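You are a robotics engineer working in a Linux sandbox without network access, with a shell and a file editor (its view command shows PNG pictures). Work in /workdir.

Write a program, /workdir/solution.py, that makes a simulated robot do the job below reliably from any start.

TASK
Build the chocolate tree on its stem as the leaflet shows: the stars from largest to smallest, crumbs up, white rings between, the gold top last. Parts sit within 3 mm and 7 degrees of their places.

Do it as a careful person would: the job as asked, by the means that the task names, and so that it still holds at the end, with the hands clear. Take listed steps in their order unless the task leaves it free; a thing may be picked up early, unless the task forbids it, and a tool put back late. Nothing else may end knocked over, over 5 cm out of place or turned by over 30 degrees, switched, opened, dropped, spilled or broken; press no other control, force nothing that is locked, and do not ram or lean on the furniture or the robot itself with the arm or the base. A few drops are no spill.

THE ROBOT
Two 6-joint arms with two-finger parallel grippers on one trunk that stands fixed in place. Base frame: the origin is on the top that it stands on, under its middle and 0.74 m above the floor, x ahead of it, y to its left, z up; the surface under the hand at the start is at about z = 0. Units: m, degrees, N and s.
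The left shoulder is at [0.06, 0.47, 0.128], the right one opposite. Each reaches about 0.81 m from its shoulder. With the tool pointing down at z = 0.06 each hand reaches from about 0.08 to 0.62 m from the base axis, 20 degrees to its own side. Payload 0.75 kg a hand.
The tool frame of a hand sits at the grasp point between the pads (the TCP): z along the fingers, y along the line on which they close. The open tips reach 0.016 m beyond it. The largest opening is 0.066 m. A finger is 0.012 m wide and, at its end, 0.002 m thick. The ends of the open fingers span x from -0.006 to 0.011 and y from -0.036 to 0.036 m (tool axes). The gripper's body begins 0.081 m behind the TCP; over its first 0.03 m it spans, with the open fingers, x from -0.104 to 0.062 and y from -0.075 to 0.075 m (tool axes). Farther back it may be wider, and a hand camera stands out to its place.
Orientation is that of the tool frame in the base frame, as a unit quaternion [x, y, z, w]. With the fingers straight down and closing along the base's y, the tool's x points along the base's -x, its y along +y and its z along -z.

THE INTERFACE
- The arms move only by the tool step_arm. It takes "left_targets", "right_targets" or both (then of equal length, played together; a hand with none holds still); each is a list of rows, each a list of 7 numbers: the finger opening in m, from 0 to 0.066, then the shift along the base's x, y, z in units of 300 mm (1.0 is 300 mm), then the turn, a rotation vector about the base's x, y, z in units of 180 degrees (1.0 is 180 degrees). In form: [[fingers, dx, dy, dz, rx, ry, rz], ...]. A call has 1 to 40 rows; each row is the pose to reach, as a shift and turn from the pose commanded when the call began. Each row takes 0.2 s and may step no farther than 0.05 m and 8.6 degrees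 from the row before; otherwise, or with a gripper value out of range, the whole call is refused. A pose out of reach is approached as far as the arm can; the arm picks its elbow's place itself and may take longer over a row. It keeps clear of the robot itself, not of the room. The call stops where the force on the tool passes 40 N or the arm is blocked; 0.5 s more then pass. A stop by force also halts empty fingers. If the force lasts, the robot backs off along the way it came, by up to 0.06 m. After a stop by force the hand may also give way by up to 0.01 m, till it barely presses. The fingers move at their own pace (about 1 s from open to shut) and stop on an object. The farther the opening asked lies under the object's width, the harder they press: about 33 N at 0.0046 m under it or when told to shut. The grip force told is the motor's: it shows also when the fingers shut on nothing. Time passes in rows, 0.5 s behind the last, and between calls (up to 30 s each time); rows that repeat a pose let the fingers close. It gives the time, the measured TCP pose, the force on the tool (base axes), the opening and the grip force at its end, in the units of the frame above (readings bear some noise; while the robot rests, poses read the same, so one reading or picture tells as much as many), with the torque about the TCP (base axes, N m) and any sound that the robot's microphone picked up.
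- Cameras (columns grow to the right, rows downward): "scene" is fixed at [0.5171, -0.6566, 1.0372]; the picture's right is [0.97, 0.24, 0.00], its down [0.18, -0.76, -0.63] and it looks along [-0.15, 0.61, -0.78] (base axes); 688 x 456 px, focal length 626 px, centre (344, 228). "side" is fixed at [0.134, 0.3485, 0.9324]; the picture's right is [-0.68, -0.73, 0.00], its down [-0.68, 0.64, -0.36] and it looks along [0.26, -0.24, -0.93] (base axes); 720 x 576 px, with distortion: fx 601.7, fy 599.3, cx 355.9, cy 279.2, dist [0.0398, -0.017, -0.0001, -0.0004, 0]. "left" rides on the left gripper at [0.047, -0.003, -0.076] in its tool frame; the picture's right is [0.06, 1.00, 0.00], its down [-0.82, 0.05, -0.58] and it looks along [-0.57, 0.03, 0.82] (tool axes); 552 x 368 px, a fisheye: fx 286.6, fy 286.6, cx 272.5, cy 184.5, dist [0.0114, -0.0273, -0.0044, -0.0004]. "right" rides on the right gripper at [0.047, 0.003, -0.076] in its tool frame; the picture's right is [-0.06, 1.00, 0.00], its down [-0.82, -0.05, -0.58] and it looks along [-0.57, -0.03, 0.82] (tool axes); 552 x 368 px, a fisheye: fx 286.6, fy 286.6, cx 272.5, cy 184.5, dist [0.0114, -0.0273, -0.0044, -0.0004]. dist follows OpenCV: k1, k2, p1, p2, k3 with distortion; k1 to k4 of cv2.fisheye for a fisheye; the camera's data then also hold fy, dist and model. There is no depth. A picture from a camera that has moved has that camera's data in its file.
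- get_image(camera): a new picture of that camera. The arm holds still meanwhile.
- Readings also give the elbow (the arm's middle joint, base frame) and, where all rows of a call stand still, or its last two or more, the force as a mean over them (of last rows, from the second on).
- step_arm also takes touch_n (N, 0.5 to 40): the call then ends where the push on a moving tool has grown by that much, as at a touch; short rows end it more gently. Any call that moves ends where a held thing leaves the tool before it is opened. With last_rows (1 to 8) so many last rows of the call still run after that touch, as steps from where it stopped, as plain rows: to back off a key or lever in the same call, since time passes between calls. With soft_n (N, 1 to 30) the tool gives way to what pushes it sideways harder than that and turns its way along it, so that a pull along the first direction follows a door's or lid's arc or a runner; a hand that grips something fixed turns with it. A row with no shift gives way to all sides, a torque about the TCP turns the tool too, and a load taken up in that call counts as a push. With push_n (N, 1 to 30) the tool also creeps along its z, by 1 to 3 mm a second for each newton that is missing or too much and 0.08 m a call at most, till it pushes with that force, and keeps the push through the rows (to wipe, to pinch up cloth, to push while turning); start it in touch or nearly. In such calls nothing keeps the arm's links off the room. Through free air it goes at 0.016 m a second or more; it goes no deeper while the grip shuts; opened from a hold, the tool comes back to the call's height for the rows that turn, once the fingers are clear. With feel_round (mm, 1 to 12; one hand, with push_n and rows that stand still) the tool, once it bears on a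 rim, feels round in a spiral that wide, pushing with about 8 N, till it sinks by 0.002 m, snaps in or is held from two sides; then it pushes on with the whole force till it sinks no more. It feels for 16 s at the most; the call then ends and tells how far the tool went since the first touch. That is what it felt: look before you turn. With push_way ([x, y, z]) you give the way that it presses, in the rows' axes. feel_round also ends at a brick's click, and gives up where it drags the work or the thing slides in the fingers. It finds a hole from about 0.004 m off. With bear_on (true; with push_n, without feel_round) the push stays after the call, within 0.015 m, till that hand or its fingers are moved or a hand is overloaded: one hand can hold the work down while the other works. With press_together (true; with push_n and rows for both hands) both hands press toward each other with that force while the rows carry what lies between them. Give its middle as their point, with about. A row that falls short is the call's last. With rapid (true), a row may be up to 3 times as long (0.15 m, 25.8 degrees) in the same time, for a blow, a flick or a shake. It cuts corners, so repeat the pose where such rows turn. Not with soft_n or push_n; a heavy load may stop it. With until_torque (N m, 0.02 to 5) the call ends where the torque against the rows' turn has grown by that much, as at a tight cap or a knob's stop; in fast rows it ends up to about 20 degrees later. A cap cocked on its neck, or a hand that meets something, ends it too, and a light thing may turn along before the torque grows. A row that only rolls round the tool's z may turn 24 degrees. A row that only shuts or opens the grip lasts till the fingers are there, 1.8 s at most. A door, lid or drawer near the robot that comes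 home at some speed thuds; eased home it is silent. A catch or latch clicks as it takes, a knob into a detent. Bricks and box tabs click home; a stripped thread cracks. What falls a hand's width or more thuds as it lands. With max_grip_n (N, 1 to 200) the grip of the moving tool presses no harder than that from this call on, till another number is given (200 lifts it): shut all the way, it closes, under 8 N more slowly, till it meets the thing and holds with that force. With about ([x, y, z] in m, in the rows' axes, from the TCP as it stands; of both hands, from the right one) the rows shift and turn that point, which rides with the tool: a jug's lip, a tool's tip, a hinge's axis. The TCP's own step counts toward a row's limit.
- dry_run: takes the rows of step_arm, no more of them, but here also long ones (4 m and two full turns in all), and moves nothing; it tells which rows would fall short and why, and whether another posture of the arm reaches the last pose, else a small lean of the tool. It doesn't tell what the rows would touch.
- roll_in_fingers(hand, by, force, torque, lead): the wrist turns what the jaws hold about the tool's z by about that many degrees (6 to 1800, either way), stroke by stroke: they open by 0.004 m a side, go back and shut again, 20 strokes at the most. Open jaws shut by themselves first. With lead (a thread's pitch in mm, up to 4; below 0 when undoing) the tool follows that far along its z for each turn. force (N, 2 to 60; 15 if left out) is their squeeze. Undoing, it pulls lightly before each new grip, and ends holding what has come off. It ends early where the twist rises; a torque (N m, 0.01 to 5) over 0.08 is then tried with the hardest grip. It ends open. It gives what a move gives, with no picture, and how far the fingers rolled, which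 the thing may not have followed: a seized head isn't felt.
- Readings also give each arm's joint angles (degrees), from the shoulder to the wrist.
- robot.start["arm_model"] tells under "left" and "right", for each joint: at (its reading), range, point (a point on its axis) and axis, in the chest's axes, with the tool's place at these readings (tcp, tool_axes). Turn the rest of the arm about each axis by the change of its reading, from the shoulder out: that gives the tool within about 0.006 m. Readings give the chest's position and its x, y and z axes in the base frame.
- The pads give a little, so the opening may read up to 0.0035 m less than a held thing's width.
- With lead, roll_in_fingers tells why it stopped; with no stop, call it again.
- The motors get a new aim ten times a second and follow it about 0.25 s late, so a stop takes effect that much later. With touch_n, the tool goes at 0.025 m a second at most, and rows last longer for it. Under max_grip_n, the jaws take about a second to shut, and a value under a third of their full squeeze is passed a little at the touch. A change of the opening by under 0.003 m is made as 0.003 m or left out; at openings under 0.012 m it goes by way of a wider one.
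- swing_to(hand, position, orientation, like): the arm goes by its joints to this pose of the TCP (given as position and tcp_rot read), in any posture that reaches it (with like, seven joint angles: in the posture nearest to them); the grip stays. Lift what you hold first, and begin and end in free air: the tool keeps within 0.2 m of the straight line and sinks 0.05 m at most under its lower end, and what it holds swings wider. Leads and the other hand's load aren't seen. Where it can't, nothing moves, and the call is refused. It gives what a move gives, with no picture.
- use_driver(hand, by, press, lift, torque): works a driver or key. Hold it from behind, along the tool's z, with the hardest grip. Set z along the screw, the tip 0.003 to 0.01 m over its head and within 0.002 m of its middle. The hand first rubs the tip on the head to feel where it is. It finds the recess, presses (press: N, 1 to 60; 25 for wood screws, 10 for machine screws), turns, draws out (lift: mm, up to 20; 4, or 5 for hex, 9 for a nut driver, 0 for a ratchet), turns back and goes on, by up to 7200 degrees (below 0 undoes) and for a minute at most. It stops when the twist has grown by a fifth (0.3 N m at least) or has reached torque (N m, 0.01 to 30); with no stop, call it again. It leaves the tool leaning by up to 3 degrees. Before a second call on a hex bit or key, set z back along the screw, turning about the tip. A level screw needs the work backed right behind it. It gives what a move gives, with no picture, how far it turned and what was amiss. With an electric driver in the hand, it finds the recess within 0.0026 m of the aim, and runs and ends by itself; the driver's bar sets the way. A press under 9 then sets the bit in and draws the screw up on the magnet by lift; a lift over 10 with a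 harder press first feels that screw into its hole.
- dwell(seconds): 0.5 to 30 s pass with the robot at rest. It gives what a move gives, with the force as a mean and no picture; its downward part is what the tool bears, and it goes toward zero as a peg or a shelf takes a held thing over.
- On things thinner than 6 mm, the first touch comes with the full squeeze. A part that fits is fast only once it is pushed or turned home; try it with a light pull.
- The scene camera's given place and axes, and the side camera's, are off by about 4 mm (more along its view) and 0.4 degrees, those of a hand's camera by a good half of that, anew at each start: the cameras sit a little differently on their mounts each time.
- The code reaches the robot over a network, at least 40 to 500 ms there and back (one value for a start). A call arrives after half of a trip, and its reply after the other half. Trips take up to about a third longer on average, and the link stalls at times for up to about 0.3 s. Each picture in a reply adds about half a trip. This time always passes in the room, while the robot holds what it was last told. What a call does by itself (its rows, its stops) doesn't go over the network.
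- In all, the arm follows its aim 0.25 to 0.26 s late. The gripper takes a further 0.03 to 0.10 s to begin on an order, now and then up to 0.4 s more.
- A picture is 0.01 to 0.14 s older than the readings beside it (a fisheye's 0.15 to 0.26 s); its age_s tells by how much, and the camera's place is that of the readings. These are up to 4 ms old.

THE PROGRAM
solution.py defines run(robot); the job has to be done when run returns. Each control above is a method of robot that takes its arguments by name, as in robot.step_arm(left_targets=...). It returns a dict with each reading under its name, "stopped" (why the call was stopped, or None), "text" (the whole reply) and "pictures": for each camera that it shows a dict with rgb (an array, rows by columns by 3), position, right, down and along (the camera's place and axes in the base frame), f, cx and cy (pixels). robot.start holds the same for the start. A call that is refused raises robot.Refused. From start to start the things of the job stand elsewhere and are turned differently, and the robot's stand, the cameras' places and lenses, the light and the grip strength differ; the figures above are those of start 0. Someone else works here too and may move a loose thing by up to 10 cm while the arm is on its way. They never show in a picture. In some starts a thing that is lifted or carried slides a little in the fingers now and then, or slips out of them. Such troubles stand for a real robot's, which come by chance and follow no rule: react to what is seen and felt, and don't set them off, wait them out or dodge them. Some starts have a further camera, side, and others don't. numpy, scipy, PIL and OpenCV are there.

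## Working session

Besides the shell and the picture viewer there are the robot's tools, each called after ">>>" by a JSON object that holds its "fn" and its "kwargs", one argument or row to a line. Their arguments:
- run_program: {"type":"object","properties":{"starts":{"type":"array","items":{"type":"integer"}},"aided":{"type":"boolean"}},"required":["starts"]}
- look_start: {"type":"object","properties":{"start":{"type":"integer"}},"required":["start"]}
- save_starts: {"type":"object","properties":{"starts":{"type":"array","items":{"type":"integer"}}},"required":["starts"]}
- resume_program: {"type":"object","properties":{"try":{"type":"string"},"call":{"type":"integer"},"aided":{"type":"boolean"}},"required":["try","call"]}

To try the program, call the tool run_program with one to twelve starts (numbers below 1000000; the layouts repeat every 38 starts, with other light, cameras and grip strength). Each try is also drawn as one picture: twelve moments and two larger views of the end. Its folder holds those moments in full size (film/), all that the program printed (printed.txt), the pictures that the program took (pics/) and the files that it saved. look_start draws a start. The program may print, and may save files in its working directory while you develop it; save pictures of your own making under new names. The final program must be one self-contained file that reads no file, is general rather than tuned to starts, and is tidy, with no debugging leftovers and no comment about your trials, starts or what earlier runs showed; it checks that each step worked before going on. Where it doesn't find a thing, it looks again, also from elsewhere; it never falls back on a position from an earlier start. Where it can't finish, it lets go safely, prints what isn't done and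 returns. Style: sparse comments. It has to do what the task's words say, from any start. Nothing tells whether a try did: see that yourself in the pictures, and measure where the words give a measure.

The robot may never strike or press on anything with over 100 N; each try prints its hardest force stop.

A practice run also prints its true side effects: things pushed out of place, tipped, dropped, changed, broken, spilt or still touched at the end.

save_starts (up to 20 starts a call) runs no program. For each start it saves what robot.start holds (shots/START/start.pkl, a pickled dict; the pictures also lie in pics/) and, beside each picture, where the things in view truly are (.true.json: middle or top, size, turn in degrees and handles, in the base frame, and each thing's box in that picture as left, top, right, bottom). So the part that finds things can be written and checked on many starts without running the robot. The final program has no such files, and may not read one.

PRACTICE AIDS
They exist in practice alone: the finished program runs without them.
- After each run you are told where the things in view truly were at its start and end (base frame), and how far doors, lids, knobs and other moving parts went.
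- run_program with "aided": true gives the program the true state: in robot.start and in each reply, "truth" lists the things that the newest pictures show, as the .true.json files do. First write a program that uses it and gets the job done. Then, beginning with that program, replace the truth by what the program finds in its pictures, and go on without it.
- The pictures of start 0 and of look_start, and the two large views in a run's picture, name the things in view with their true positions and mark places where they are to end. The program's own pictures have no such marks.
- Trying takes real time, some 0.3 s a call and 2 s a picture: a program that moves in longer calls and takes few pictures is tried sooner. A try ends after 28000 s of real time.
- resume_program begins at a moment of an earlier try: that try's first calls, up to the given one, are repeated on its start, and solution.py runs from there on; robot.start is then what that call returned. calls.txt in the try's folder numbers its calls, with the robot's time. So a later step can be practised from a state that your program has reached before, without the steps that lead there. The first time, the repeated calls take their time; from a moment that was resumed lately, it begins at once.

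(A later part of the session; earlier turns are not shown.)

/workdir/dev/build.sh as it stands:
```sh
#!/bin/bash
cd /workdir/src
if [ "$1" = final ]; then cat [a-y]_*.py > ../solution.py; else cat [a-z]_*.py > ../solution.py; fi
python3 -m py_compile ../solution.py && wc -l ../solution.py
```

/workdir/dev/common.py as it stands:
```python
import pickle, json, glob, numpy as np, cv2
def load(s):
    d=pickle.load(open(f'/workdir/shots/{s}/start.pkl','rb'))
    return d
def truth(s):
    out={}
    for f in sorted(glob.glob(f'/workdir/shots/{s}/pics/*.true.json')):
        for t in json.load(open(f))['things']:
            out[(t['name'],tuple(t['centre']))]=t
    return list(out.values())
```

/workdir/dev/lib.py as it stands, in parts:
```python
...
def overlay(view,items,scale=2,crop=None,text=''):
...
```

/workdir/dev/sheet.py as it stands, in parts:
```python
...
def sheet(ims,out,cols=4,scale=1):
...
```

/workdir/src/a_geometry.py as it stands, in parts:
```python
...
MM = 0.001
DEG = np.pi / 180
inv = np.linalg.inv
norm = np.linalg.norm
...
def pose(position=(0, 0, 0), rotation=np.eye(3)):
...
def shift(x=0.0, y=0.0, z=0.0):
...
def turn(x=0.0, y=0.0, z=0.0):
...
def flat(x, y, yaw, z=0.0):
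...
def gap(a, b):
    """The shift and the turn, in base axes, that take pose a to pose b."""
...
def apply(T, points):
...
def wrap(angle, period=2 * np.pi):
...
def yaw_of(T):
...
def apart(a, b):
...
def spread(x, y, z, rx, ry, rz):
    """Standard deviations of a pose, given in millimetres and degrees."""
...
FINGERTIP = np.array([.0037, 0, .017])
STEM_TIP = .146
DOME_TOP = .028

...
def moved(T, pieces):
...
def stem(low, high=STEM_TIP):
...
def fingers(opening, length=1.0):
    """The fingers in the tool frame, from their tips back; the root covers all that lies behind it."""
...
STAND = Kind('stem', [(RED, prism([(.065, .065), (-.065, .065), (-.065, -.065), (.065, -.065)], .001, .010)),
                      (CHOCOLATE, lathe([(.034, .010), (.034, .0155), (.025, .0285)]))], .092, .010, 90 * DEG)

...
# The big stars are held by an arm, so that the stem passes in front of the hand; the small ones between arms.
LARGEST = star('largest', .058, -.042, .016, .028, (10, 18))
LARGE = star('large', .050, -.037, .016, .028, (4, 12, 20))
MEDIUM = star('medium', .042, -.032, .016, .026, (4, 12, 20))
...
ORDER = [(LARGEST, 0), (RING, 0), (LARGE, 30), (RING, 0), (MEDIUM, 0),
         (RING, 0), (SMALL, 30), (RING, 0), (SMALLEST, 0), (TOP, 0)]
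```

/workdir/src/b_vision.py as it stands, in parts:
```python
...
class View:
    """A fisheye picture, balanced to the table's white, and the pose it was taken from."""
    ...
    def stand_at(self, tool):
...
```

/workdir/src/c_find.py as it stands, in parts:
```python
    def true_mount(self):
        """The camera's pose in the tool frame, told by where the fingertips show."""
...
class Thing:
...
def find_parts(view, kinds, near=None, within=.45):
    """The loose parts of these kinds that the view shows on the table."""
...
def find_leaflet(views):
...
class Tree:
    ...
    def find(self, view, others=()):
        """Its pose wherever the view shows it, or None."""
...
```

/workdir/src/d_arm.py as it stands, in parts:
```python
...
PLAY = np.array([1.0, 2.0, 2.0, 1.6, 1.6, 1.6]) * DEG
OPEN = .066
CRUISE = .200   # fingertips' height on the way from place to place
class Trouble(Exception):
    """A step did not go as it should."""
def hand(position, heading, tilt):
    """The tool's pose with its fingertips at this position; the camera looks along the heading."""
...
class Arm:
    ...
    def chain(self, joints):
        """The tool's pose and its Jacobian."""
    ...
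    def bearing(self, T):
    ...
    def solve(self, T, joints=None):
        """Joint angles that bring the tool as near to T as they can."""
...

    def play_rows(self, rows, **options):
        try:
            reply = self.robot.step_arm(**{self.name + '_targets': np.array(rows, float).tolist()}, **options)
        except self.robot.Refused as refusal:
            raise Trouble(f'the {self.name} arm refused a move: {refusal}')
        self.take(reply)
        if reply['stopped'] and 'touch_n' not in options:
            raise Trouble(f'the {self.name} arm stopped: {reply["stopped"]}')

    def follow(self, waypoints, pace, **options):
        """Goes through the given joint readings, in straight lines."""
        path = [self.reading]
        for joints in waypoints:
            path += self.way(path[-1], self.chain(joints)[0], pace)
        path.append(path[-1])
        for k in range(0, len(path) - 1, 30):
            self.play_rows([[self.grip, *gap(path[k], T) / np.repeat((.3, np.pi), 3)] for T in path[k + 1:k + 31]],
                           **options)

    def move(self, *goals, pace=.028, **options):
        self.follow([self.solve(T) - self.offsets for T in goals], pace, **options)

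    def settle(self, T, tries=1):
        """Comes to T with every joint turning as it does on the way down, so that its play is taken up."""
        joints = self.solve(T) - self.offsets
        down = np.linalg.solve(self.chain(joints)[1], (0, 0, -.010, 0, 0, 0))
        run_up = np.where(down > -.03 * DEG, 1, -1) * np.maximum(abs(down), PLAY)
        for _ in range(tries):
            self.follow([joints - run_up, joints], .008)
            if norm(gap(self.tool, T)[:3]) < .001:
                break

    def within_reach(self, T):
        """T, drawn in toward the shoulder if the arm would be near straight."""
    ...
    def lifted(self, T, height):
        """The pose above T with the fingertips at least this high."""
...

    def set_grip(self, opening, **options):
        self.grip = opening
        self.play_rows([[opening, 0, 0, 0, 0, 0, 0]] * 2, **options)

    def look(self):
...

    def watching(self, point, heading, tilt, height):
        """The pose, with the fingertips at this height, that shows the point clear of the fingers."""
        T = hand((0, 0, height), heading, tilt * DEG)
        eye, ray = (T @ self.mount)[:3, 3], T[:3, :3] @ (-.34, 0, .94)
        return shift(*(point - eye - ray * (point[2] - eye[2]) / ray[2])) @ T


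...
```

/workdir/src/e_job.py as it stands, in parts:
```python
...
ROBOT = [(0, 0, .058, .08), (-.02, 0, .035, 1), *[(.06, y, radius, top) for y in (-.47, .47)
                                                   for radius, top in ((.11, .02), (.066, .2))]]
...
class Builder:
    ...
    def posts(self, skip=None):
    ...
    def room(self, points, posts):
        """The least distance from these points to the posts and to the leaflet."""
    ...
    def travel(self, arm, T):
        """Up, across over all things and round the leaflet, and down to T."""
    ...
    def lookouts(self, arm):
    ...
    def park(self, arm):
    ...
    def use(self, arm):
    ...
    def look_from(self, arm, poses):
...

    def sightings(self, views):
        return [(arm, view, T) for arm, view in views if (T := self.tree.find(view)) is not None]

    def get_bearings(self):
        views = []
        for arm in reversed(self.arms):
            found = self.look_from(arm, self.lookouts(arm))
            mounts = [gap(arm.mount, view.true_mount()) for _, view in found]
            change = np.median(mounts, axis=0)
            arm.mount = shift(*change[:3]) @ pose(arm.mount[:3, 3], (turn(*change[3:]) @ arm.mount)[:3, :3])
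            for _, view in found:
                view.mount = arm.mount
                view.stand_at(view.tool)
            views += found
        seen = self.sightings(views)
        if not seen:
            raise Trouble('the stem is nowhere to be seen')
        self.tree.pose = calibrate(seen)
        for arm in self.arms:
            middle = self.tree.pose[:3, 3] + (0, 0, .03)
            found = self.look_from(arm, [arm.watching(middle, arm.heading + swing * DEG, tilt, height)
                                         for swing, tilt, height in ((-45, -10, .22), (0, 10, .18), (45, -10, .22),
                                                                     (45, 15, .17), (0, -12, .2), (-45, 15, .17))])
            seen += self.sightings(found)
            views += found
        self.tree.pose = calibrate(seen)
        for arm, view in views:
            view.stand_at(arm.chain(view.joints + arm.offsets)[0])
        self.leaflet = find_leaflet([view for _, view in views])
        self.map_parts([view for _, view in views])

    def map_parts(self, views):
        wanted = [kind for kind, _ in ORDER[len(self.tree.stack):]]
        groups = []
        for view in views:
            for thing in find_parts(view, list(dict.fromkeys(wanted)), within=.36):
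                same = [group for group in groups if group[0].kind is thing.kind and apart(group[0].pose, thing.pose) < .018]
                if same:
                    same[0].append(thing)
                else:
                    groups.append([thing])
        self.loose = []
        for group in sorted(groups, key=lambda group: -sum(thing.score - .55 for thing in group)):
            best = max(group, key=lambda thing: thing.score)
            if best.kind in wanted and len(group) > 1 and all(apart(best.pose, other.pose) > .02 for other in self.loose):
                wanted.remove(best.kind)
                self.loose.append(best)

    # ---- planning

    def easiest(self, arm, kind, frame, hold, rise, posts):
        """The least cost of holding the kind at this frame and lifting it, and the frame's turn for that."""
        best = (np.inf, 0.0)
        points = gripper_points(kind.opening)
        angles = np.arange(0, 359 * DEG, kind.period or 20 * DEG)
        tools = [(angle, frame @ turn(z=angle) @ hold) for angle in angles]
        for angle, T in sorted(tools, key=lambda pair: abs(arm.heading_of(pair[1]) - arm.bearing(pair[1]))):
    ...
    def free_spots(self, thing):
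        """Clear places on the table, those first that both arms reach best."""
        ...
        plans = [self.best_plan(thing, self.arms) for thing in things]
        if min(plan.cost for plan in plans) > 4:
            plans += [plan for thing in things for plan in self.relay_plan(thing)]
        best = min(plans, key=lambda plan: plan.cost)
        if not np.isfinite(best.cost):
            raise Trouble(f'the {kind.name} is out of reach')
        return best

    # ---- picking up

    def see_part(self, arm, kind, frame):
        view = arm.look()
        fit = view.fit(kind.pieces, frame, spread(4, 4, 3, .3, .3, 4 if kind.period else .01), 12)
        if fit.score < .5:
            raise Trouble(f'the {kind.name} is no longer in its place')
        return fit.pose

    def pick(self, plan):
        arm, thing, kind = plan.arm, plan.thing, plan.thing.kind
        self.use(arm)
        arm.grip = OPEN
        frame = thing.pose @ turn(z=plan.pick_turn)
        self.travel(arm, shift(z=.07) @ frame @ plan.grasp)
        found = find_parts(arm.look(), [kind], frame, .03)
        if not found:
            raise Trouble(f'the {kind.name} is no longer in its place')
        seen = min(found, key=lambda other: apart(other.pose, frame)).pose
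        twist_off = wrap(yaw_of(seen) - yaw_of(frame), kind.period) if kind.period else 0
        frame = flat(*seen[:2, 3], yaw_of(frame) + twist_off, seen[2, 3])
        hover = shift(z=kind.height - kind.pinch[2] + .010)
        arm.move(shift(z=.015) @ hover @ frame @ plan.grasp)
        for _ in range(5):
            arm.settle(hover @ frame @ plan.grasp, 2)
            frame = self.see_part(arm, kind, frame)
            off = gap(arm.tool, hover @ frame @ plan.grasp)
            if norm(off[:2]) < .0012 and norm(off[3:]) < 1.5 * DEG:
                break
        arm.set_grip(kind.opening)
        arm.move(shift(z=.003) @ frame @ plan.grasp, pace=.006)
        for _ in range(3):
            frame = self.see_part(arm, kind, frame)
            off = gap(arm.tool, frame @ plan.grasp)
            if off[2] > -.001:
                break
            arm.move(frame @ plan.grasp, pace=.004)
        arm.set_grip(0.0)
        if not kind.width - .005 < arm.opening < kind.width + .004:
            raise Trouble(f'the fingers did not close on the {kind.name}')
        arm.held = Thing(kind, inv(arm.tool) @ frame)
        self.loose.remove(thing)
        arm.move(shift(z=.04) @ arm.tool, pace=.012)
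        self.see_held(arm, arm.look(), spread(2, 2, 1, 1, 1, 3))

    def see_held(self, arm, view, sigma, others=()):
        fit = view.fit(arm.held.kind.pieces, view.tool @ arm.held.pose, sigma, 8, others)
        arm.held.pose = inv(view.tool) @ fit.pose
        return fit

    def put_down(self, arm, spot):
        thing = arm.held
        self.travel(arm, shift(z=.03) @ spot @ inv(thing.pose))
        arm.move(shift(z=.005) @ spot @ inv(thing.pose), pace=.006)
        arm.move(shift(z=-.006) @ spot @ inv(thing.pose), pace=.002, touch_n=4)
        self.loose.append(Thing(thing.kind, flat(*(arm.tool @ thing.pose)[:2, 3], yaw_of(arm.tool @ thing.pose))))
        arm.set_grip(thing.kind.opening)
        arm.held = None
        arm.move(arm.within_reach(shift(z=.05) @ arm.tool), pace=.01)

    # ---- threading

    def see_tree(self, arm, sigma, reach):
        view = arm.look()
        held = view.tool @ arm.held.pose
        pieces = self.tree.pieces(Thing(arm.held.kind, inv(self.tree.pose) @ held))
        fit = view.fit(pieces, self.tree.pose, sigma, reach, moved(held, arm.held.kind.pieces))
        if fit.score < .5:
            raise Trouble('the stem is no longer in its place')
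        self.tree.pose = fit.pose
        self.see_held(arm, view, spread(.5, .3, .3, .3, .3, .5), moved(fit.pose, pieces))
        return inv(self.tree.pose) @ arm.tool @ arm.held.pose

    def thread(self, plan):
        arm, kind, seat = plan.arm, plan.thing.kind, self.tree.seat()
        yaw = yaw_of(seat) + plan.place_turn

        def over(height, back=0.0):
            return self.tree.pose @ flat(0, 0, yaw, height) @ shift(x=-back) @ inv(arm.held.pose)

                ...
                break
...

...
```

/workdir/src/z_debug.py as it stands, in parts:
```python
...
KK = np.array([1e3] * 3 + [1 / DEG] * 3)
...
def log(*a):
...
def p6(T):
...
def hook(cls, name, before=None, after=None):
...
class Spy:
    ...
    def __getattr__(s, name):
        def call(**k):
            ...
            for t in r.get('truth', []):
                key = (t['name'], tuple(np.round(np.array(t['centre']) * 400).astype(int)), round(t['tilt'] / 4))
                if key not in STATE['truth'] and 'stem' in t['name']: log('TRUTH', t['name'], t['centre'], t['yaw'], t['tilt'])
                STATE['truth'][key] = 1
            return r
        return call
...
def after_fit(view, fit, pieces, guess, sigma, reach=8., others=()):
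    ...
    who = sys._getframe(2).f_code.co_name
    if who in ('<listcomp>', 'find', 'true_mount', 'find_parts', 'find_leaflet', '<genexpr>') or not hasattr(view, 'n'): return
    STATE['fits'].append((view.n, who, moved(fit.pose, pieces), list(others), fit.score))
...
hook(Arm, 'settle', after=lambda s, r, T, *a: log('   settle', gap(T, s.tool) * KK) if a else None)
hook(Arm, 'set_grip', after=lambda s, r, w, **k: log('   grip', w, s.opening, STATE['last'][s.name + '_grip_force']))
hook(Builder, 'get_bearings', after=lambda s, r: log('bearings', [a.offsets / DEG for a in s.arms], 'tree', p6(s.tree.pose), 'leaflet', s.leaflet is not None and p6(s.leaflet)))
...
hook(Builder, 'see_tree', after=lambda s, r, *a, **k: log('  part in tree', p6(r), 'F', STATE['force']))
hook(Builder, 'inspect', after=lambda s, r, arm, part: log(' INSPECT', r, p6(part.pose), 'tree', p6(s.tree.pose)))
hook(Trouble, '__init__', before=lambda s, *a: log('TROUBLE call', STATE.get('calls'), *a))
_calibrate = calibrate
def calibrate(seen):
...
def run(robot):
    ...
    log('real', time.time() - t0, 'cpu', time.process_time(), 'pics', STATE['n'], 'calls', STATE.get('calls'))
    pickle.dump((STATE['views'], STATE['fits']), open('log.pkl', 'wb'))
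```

View /workdir/dev/v.jpg

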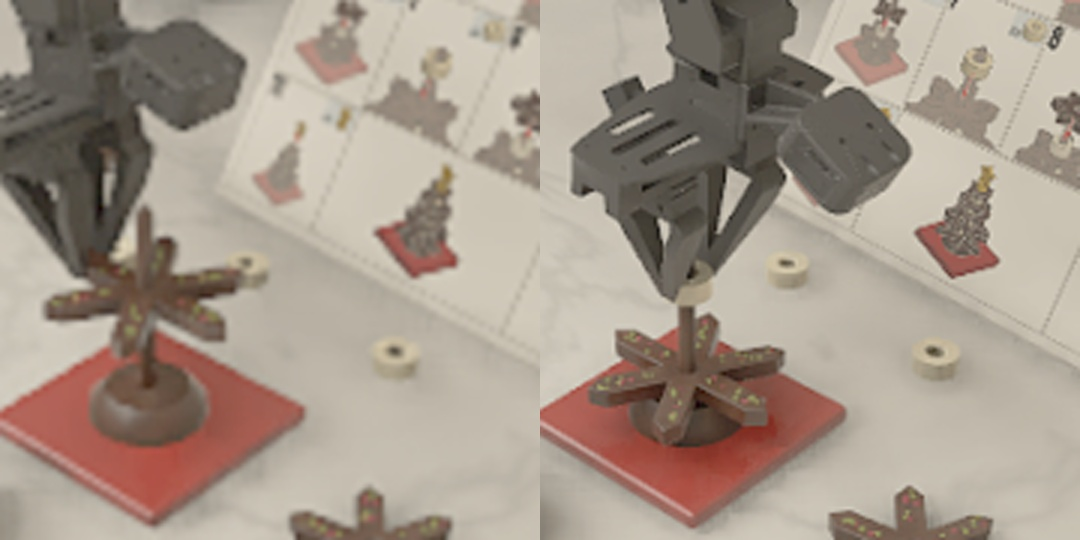

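```bash
cd /workdir/dev; cat >> lib.py <<'E'
from PIL import Image
def runlog(run):
    views,fits=pickle.load(open(f'/workdir/runs/{run}/log.pkl','rb'))
    files=sorted((f for f in glob.glob(f'/workdir/runs/{run}/pics/*.png') if not f.split('/')[-1].startswith('000_')),key=lambda f:int(f.split('/')[-1].split('_')[0]))
    for v in views: v['file']=files[v['n']-1] if v['n']<=len(files) else None
    return {v['n']:v for v in views},fits
def getview(v):
    pic=dict(v['pic']); pic['rgb']=np.array(Image.open(v['file']).convert('RGB'))
    view=View(pic,v['tool'],v['mount'],v['opening']); view.joints=v['joints']; return view
E
cat > show.py <<'E'
# show.py RUN n1,n2,... [cols] [scale]
from lib import *
import sys
r=sys.argv[1]; ns=[]
for a in sys.argv[2].split(','):
    ns+=list(range(int(a.split('-')[0]),int(a.split('-')[-1])+1))
cols=int(sys.argv[3]) if len(sys.argv)>3 else 2; sc=float(sys.argv[4]) if len(sys.argv)>4 else 1.2
views,fits=runlog(r); ims=[]
for n in ns:
    v=views[n]; view=getview(v)
    ims.append(overlay(view,[(p,o) for m,w,p,o,s in fits if m==n] if len(sys.argv)<6 else [],sc,text=str(n)))
    print(n,v['call'],(v['tool'][:3,3]*1e3).round(1),np.degrees(v['joints']).round(2),v['opening'])
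sheet(ims,'v.jpg',cols)
E
python3 show.py 008_start2 19-22
```

```text
19 65 [123.9 197.4  38.3] [ 76.03  -7.18 139.     2.46  36.95 -12.82] 0.0659
20 68 [124.6 196.9  24.6] [ 76.05  -4.99 140.17   2.33  33.29 -12.72] 0.0279
21 70 [123.7 197.9  20.2] [ 76.09  -4.47 140.78   2.58  32.1  -12.9 ] 0.0279
22 73 [121.7 202.1  51.1] [ 76.43  -9.22 137.79   1.87  41.65 -11.73] 0.0147
```

View /workdir/dev/v.jpg

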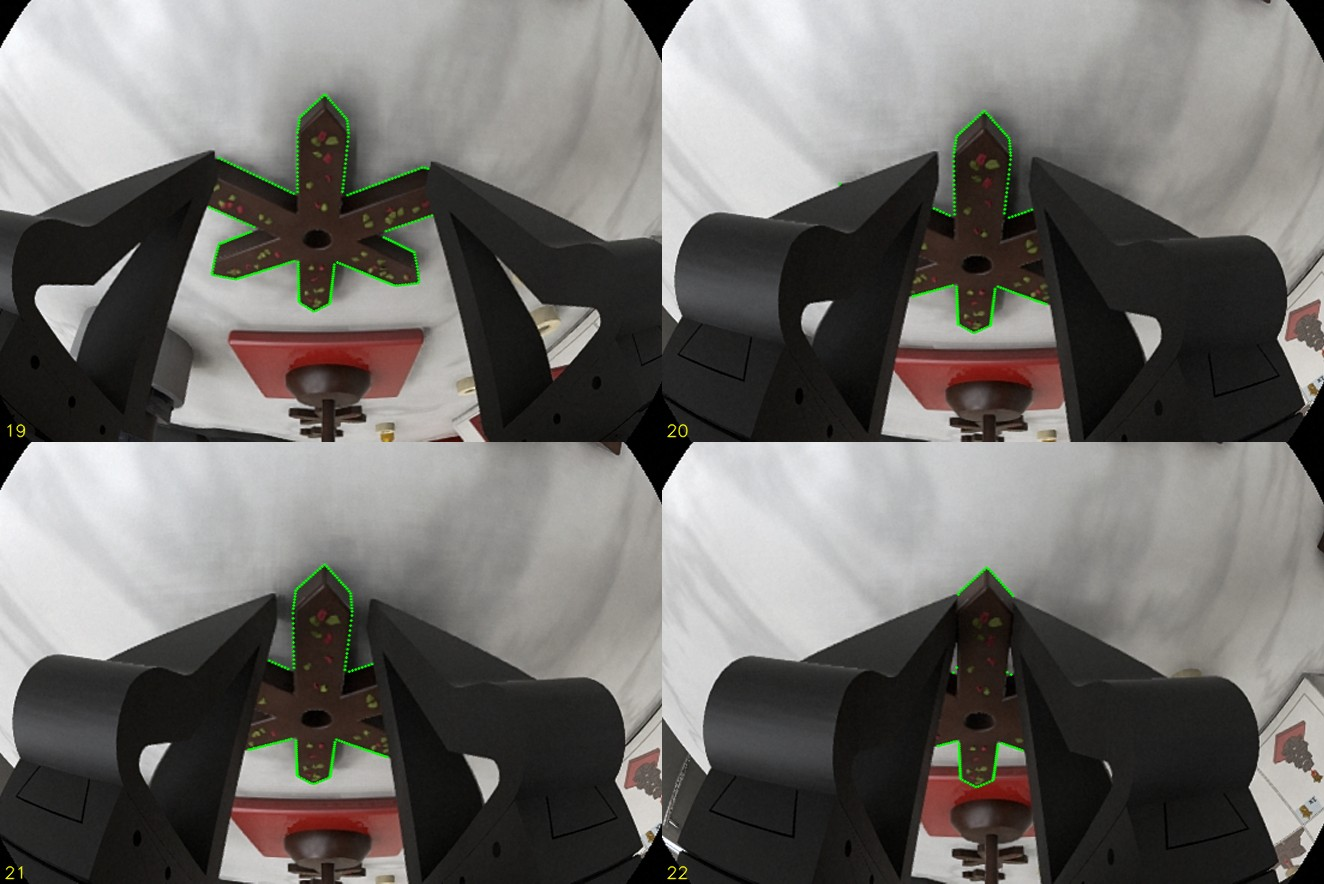

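```bash
cd /workdir; cp -r src dev/src_008; python3 - <<'E'
import re
p='src/a_geometry.py'; s=open(p).read()
s=s.replace('DOME_TOP = .028','DOME_TOP = .030').replace('(.025, .0285)','(.025, .0290)')
s=s.replace("-.042, .016, .028, (10, 18))","-.042, .016, .028, (13, 20))").replace("-.037, .016, .028, (4, 12, 20))","-.037, .016, .028, (11, 20))")
open(p,'w').write(s)
p='src/d_arm.py'; s=open(p).read()
s=s.replace("""        down = np.linalg.solve(self.chain(joints)[1], (0, 0, -.010, 0, 0, 0))
        run_up = np.where(down > -.03 * DEG, 1, -1) * np.maximum(abs(down), PLAY)
""","""        down = np.linalg.solve(self.chain(joints)[1], (0, 0, -.010, 0, 0, 0))
        down[:3] = abs(down[:3])
        run_up = np.where(down > -.03 * DEG, 1, -1) * np.maximum(abs(down), PLAY)
""")
s=s.replace("""    def play_rows(self, rows, **options):
        try:
            reply = self.robot.step_arm(**{self.name + '_targets': np.array(rows, float).tolist()}, **options)
""","""    def play_rows(self, rows):
        try:
            reply = self.robot.step_arm(**{self.name + '_targets': np.array(rows, float).tolist()})
""").replace("if reply['stopped'] and 'touch_n' not in options:","if reply['stopped']:")
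s=s.replace("def follow(self, waypoints, pace, **options):","def follow(self, waypoints, pace):")
s=s.replace(""" for T in path[k + 1:k + 31]],
                           **options)""",""" for T in path[k + 1:k + 31]])""")
s=s.replace("""    def move(self, *goals, pace=.028, **options):
        self.follow([self.solve(T) - self.offsets for T in goals], pace, **options)""","""    def move(self, *goals, pace=.028):
        self.follow([self.solve(T) - self.offsets for T in goals], pace)""")
s=s.replace("""    def set_grip(self, opening, **options):
        self.grip = opening
        self.play_rows([[opening, 0, 0, 0, 0, 0, 0]] * 2, **options)
""","""    def set_grip(self, opening):
        self.grip = opening
        self.play_rows([[opening, 0, 0, 0, 0, 0, 0]] * 2)

    def grips(self, kind):
        return .6 * kind.width < self.opening < kind.width + .005
""")
open(p,'w').write(s)

p='src/e_job.py'; s=open(p).read()
head=s[:s.index("    def get_bearings(self):")]
mid=s[s.index("    # ---- planning"):s.index("    # ---- picking up")]
survey='''    def get_bearings(self):
        views = []
        for arm in reversed(self.arms):
            found = self.look_from(arm, self.lookouts(arm))
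            change = np.median([gap(arm.mount, view.true_mount()) for _, view in found], axis=0)
            arm.mount = shift(*change[:3]) @ pose(arm.mount[:3, 3], (turn(*change[3:]) @ arm.mount)[:3, :3])
            for _, view in found:
                view.mount = arm.mount
                view.stand_at(view.tool)
            views += found
        if not self.sightings(views):
            views += self.look_further()
        seen = self.sightings(views)
        if not seen:
            raise Trouble('the stem is nowhere to be seen')
        self.tree.pose = calibrate(seen)
        for arm in self.arms:
            middle = self.tree.pose[:3, 3] + (0, 0, .03)
            found = self.look_from(arm, [arm.watching(middle, arm.heading + swing * DEG, tilt, height)
                                         for swing, tilt, height in ((-45, -10, .22), (0, 10, .18), (45, -10, .22),
                                                                     (45, 15, .17), (0, -12, .2), (-45, 15, .17))])
            seen += self.sightings(found)
            views += found
        self.tree.pose = calibrate(seen)
        for arm, view in views:
            view.stand_at(arm.chain(view.joints + arm.offsets)[0])
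        self.leaflet = find_leaflet([view for _, view in views])
        self.map_parts(views)

    def look_further(self):
        return [view for arm in self.arms for view in self.look_from(arm, [
            hand((x, y * arm.side, .29), heading * DEG * arm.side, -8 * DEG)
            for x, y, heading in ((.38, .42, -30), (.33, .28, -45), (.24, .1, -50), (.16, .1, -100), (.14, .24, -120))])]

    def wanted(self):
        """The kinds that should lie on the table."""
        kinds = [kind for kind, _ in ORDER[len(self.tree.stack):]]
        for arm in self.arms:
            if arm.held:
                kinds.remove(arm.held.kind)
        return kinds

    def on_table(self, thing):
        """False for the leaflet's prints and for what is on the stem."""
        return apart(thing.pose, self.tree.pose) > .04 and self.room(thing.pose[None, :3, 3], ROBOT) > 0

    def map_parts(self, views):
        wanted, groups = self.wanted(), []
        for _, view in views:
            for thing in filter(self.on_table, find_parts(view, list(dict.fromkeys(wanted)), within=.36)):
                same = [group for group in groups if group[0].kind is thing.kind and apart(group[0].pose, thing.pose) < .018]
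                if same:
                    same[0].append(thing)
                else:
                    groups.append([thing])
        self.loose = []
        for group in sorted(groups, key=lambda group: -sum(thing.score - .55 for thing in group)):
            best = max(group, key=lambda thing: thing.score)
            if best.kind in wanted and len(group) > 1 and all(apart(best.pose, other.pose) > .02 for other in self.loose):
                wanted.remove(best.kind)
                self.loose.append(best)
        return wanted

    def survey(self):
        """Finds the stem and the loose parts anew."""
        views = []
        for further in (False, True):
            views += self.look_further() if further else [
                view for arm in self.arms for view in self.look_from(arm, self.lookouts(arm))]
            seen = self.sightings(views)
            if seen:
                _, _, T = min(seen, key=lambda sighting: apart(sighting[1].tool, sighting[2]))
                self.tree.pose = flat(*T[:2, 3], yaw_of(T))
                if not self.map_parts(views):
                    return
        if not seen:
            raise Trouble('the stem is nowhere to be seen')

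'''
tail='''    # ---- picking up

    def see_part(self, arm, kind, frame):
        fit = arm.look().fit(kind.pieces, frame, spread(4, 4, 3, .3, .3, 4 if kind.period else .01), 12)
        if fit.score < .5:
            raise Trouble(f'the {kind.name} is no longer in its place')
        return fit.pose

    def pick(self, plan):
        arm, thing, kind = plan.arm, plan.thing, plan.thing.kind
        self.use(arm)
        arm.grip = OPEN
        frame = thing.pose @ turn(z=plan.pick_turn)
        self.travel(arm, shift(z=.07) @ frame @ plan.grasp)
        found = find_parts(arm.look(), [kind], frame, .03)
        if not found:
            raise Trouble(f'the {kind.name} is no longer in its place')
        seen = min(found, key=lambda other: apart(other.pose, frame)).pose
        twist_off = wrap(yaw_of(seen) - yaw_of(frame), kind.period) if kind.period else 0
        frame = flat(*seen[:2, 3], yaw_of(frame) + twist_off, seen[2, 3])
        hover = shift(z=kind.height - kind.pinch[2] + .010)
        arm.move(shift(z=.015) @ hover @ frame @ plan.grasp)
        for _ in range(5):
            arm.settle(hover @ frame @ plan.grasp, 2)
            frame = self.see_part(arm, kind, frame)
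            off = gap(arm.tool, hover @ frame @ plan.grasp)
            if norm(off[:2]) < .0012 and norm(off[3:]) < 1.5 * DEG:
                break
        arm.set_grip(kind.opening)
        arm.move(shift(z=.003) @ frame @ plan.grasp, pace=.006)
        for attempt in range(4):
            frame = self.see_part(arm, kind, frame)
            if attempt == 3 or gap(arm.tool, frame @ plan.grasp)[2] > -.001:
                break
            arm.move(frame @ plan.grasp, pace=.004)
        held = Thing(kind, inv(arm.tool) @ frame)
        arm.set_grip(0.0)
        if not arm.grips(kind):
            raise Trouble(f'the fingers did not close on the {kind.name}')
        arm.held = held
        self.loose.remove(thing)
        arm.move(shift(z=.04) @ arm.tool, pace=.012)
        self.see_held(arm, arm.look(), spread(2, 2, 1, 1, 1, 3))

    def see_held(self, arm, view, sigma, others=()):
        """Follows the held part, which may have slid or swung between the fingers."""
        kind = arm.held.kind
        if not arm.grips(kind):
            raise Trouble(f'the {kind.name} slipped out of the fingers')
        pinch = shift(*kind.pinch)
        pieces, guess = moved(inv(pinch), kind.pieces), view.tool @ arm.held.pose @ pinch
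        fit = view.fit(pieces, guess, sigma, 8, others)
        if fit.score < .75:
            wider = [view.fit(pieces, guess @ shift(x * MM, 0, z * MM) @ turn(y=swing * DEG), spread(4, .5, 3, .5, 6, .5), 14, others)
                     for x, z, swing in ((0, 0, 0), (0, -4, 0), (6, 0, 0), (-6, 0, 0), (0, 0, 12), (0, 0, -12), (0, 0, 28))]
            best = max(wider, key=lambda fit: fit.score)
            if best.score > max(.7, fit.score + .15) and best.points > .6 * fit.points:
                fit = best
        if fit.score > .55:
            arm.held.pose = inv(view.tool) @ fit.pose @ inv(pinch)
        return fit

    def put_down(self, arm, spot):
        thing = arm.held
        self.travel(arm, shift(z=.03) @ spot @ inv(thing.pose))
        self.see_held(arm, arm.look(), spread(.5, .3, .3, .3, .3, .5))
        for height in (.006, 0):
            arm.move(shift(z=height) @ spot @ inv(thing.pose), pace=.004)
        self.loose.append(Thing(thing.kind, flat(*(arm.tool @ thing.pose)[:2, 3], yaw_of(arm.tool @ thing.pose))))
        arm.set_grip(thing.kind.opening)
        arm.held = None
        arm.move(arm.within_reach(shift(z=.05) @ arm.tool), pace=.01)

    # ---- threading

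    def see_tree(self, arm, sigma, reach):
        """Updates the tree's pose and returns the held part's in the tree's frame."""
        view = arm.look()
        held = view.tool @ arm.held.pose
        pieces = self.tree.pieces(Thing(arm.held.kind, inv(self.tree.pose) @ held))
        fit = view.fit(pieces, self.tree.pose, sigma, reach, moved(held, arm.held.kind.pieces))
        if fit.score < .5:
            raise Trouble('the stem is no longer in its place')
        self.tree.pose = fit.pose
        self.see_held(arm, view, spread(.5, .3, .3, .3, .3, .5), moved(fit.pose, pieces))
        return inv(self.tree.pose) @ arm.tool @ arm.held.pose

    def thread(self, arm, place_turn):
        kind, seat = arm.held.kind, self.tree.seat()
        yaw = yaw_of(seat) + place_turn

        def over(height, back=0.0):
            return self.tree.pose @ flat(0, 0, yaw, height) @ shift(x=-back) @ inv(arm.held.pose)

        self.use(arm)
        self.travel(arm, over(STEM_TIP + .03, .05 + kind.pinch[0]))
        self.see_tree(arm, spread(15, 15, 10, 1, 1, 4), 20)
        arm.move(over(STEM_TIP + .02), pace=.012)
        for _ in range(6):
            arm.settle(over(STEM_TIP + .008), 2)
            part = self.see_tree(arm, spread(3, 3, 2, .2, .2, 1), 8)
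            if norm(part[:2, 3]) < .001 and abs(wrap(yaw_of(part) - yaw)) < 1.5 * DEG:
                break
        if norm(part[:2, 3]) > .0025:
            raise Trouble(f'the {kind.name} does not come to rest over the stem')
        # With a part between the fingers, the stem's tip must stay short of the palm.
        bottom = max(seat[2, 3] + .001, 0 if kind.pinch[0] else STEM_TIP - .0945)
        first = STEM_TIP - .008
        for height in [*np.linspace(first, bottom + .005, 2 + int((first - bottom) / .03)), bottom]:
            for _ in range(4):
                arm.move(over(height), pace=.005)
                part = self.see_tree(arm, spread(3, 3, 2, .3, .3, 1), 8)
                if part[2, 3] < height + (.002 if height == bottom else .005):
                    break
            if part[2, 3] > height + .005:
                raise Trouble(f'the {kind.name} does not go down the stem')
        arm.set_grip(min(OPEN, kind.opening + .002))
        arm.held = None
        arm.move(shift(z=STEM_TIP + .012 + kind.pinch[2] - apply(arm.tool, FINGERTIP)[2]) @ arm.tool, pace=.012)

    def inspect(self, arm):
        """Looks whether the next part is on the stem, and if so adds it to the stack."""
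        part = Thing(ORDER[len(self.tree.stack)][0], self.tree.seat())
        self.use(arm)
        arm.grip = OPEN
        self.travel(arm, arm.watching(self.tree.pose[:3, 3] + (0, 0, .05), arm.bearing(self.tree.pose), 15, CRUISE))
        view = arm.look()
        pieces = self.tree.pieces(part)
        fit = view.fit(pieces, self.tree.pose, spread(8, 8, 5, 1, 1, 3), 14, moved(self.tree.pose @ part.pose, part.kind.pieces))
        self.tree.pose = fit.pose
        fit = view.fit(part.kind.pieces, fit.pose @ part.pose, spread(.5, .5, 3, 1, 1, 5), 6, moved(fit.pose, pieces))
        part.pose = inv(self.tree.pose) @ fit.pose
        if fit.score > .5:
            self.tree.stack.append(part)
        return fit.score > .5

    # ---- step by step

    def advance(self):
        kind = ORDER[len(self.tree.stack)][0]
        arm = next((arm for arm in self.arms if arm.held), None)
        if arm is None:
            plan = self.plan(kind)
            self.pick(plan)
            arm = plan.arm
            if plan.spot is not None:
                return self.put_down(arm, plan.spot @ turn(z=plan.place_turn))
        seat, hold = self.tree.pose @ self.tree.seat(), inv(arm.held.pose)
        cost, angle = self.easiest(arm, kind, seat, hold, STEM_TIP + .025 - seat[2, 3], ROBOT)
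        if not np.isfinite(cost):
            return self.set_aside(arm)
        self.thread(arm, angle)
        if not self.inspect(arm):
            raise Trouble(f'the {kind.name} is not in its place on the stem')

    def set_aside(self, arm):
        thing, hold = arm.held, inv(arm.held.pose)
        options = [(*self.easiest(arm, thing.kind, spot, hold, .05, self.posts()), spot) for spot in self.free_spots(thing)]
        cost, angle, spot = min(options, key=lambda option: option[0])
        if not np.isfinite(cost):
            raise Trouble(f'there is no room to set the {thing.kind.name} down')
        self.put_down(arm, spot @ turn(z=angle))

    def recover(self):
        """Lifts the hands clear and takes stock."""
        for arm in self.arms:
            if arm.held and not arm.grips(arm.held.kind):
                arm.held = None
            if not arm.held and arm.grip == 0:
                arm.set_grip(min(OPEN, arm.opening + .012))
            arm.move(arm.lifted(arm.tool, CRUISE), pace=.012)
            if not arm.held:
                arm.set_grip(OPEN)
        self.survey()
        if not any(arm.held for arm in self.arms) and self.wanted().count(ORDER[len(self.tree.stack)][0]) > [
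                thing.kind for thing in self.loose].count(ORDER[len(self.tree.stack)][0]):
            self.inspect(min(self.arms, key=lambda arm: apart(shift(*arm.pivots[0]), self.tree.pose)))

    def build(self):
        self.get_bearings()
        troubles, troubled = 0, False
        while len(self.tree.stack) < len(ORDER):
            try:
                if troubled:
                    troubled = False
                    self.recover()
                else:
                    self.advance()
            except Trouble as trouble:
                troubles, troubled = troubles + 1, True
                if troubles > 4:
                    raise
        for arm in self.arms:
            self.park(arm)


def run(robot):
    builder = Builder(robot)
    try:
        builder.build()
    except Trouble as trouble:
        print('Not done:', trouble)
'''
open(p,'w').write(head+survey+mid+tail)
s=open(p).read()
s=s.replace("""    def sightings(self, views):
        return [(arm, view, T) for arm, view in views if (T := self.tree.find(view)) is not None]
""","""    def sightings(self, views):
        return [(arm, view, T) for arm, view in views if (T := self.tree.find(view, arm.load(view))) is not None]
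""")
open(p,'w').write(s)
p='src/d_arm.py'; s=open(p).read()
s=s.replace("""    def watching(self""","""    def load(self, view):
        return moved(view.tool @ self.held.pose, self.held.kind.pieces) if self.held else []

    def watching(self""")
open(p,'w').write(s)

p='src/z_debug.py'; s=open(p).read()
s=s.replace("""hook(Arm, 'set_grip', after=lambda s, r, w, **k: log('   grip', w, s.opening, STATE['last'][s.name + '_grip_force']))""",
"""hook(Arm, 'set_grip', before=lambda s, w: STATE.update(T0=s.tool), after=lambda s, r, w, **k: log('   grip', w, s.opening, STATE['last'][s.name + '_grip_force'], gap(STATE['T0'], s.tool) * KK))""")
s=s.replace("""hook(Builder, 'inspect', after=lambda s, r, arm, part: log(' INSPECT', r, p6(part.pose), 'tree', p6(s.tree.pose)))""",
"""hook(Builder, 'inspect', after=lambda s, r, arm: log(' INSPECT', r, len(s.tree.stack), s.tree.stack and p6(s.tree.stack[-1].pose), 'tree', p6(s.tree.pose)))""")
s=s.replace("""                key = (t['name'], tuple(np.round(np.array(t['centre']) * 400).astype(int)), round(t['tilt'] / 4))
                if key not in STATE['truth'] and 'stem' in t['name']: log('TRUTH', t['name'], t['centre'], t['yaw'], t['tilt'])
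                STATE['truth'][key] = 1
""","""                if 'centre' not in t: continue
                known = STATE['truth'].setdefault(t['name'], []); c = np.r_[np.array(t['centre']) * 1e3, t.get('tilt', 0) / 2]
                b = STATE.get('b'); mine = b and any(a.held and norm(apply(a.tool @ a.held.pose, np.array([0, 0, a.held.kind.height / 2])) * 1e3 - c[:3]) < 25 for a in b.arms)
                if not mine and all(norm(c - o) > 2.5 for o in known):
                    if len(known) >= (4 if 'ring' in t['name'] else 1) or 'stem' in t['name']: log('TRUTH', t['name'], c[:3], t['yaw'], t.get('tilt'))
                    known.append(c)
""")
s=s.replace("""    pickle.dump(""","""    b = STATE.get('b'); print('stack', len(b.tree.stack), 't', STATE['t'], 'troubles', STATE.get('troubles'))
    pickle.dump(""")
s=s.replace("before=lambda s, *a: log('TROUBLE call', STATE.get('calls'), *a))","before=lambda s, *a: (log('TROUBLE call', STATE.get('calls'), *a), STATE.setdefault('troubles', []).append(a[0][:70])))")
s=s.replace("if who in ('<listcomp>', 'find', 'true_mount', 'find_parts', 'find_leaflet', '<genexpr>')","if who in ('find', 'true_mount', 'find_parts', 'find_leaflet', '<genexpr>')")
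open(p,'w').write(s)
E
dev/build.sh; sed -n 95,125p src/e_job.py | head -5
```

```text
1225 ../solution.py
        for arm in reversed(self.arms):
            found = self.look_from(arm, self.lookouts(arm))
            change = np.median([gap(arm.mount, view.true_mount()) for _, view in found], axis=0)
            arm.mount = shift(*change[:3]) @ pose(arm.mount[:3, 3], (turn(*change[3:]) @ arm.mount)[:3, :3])
            for _, view in found:
```

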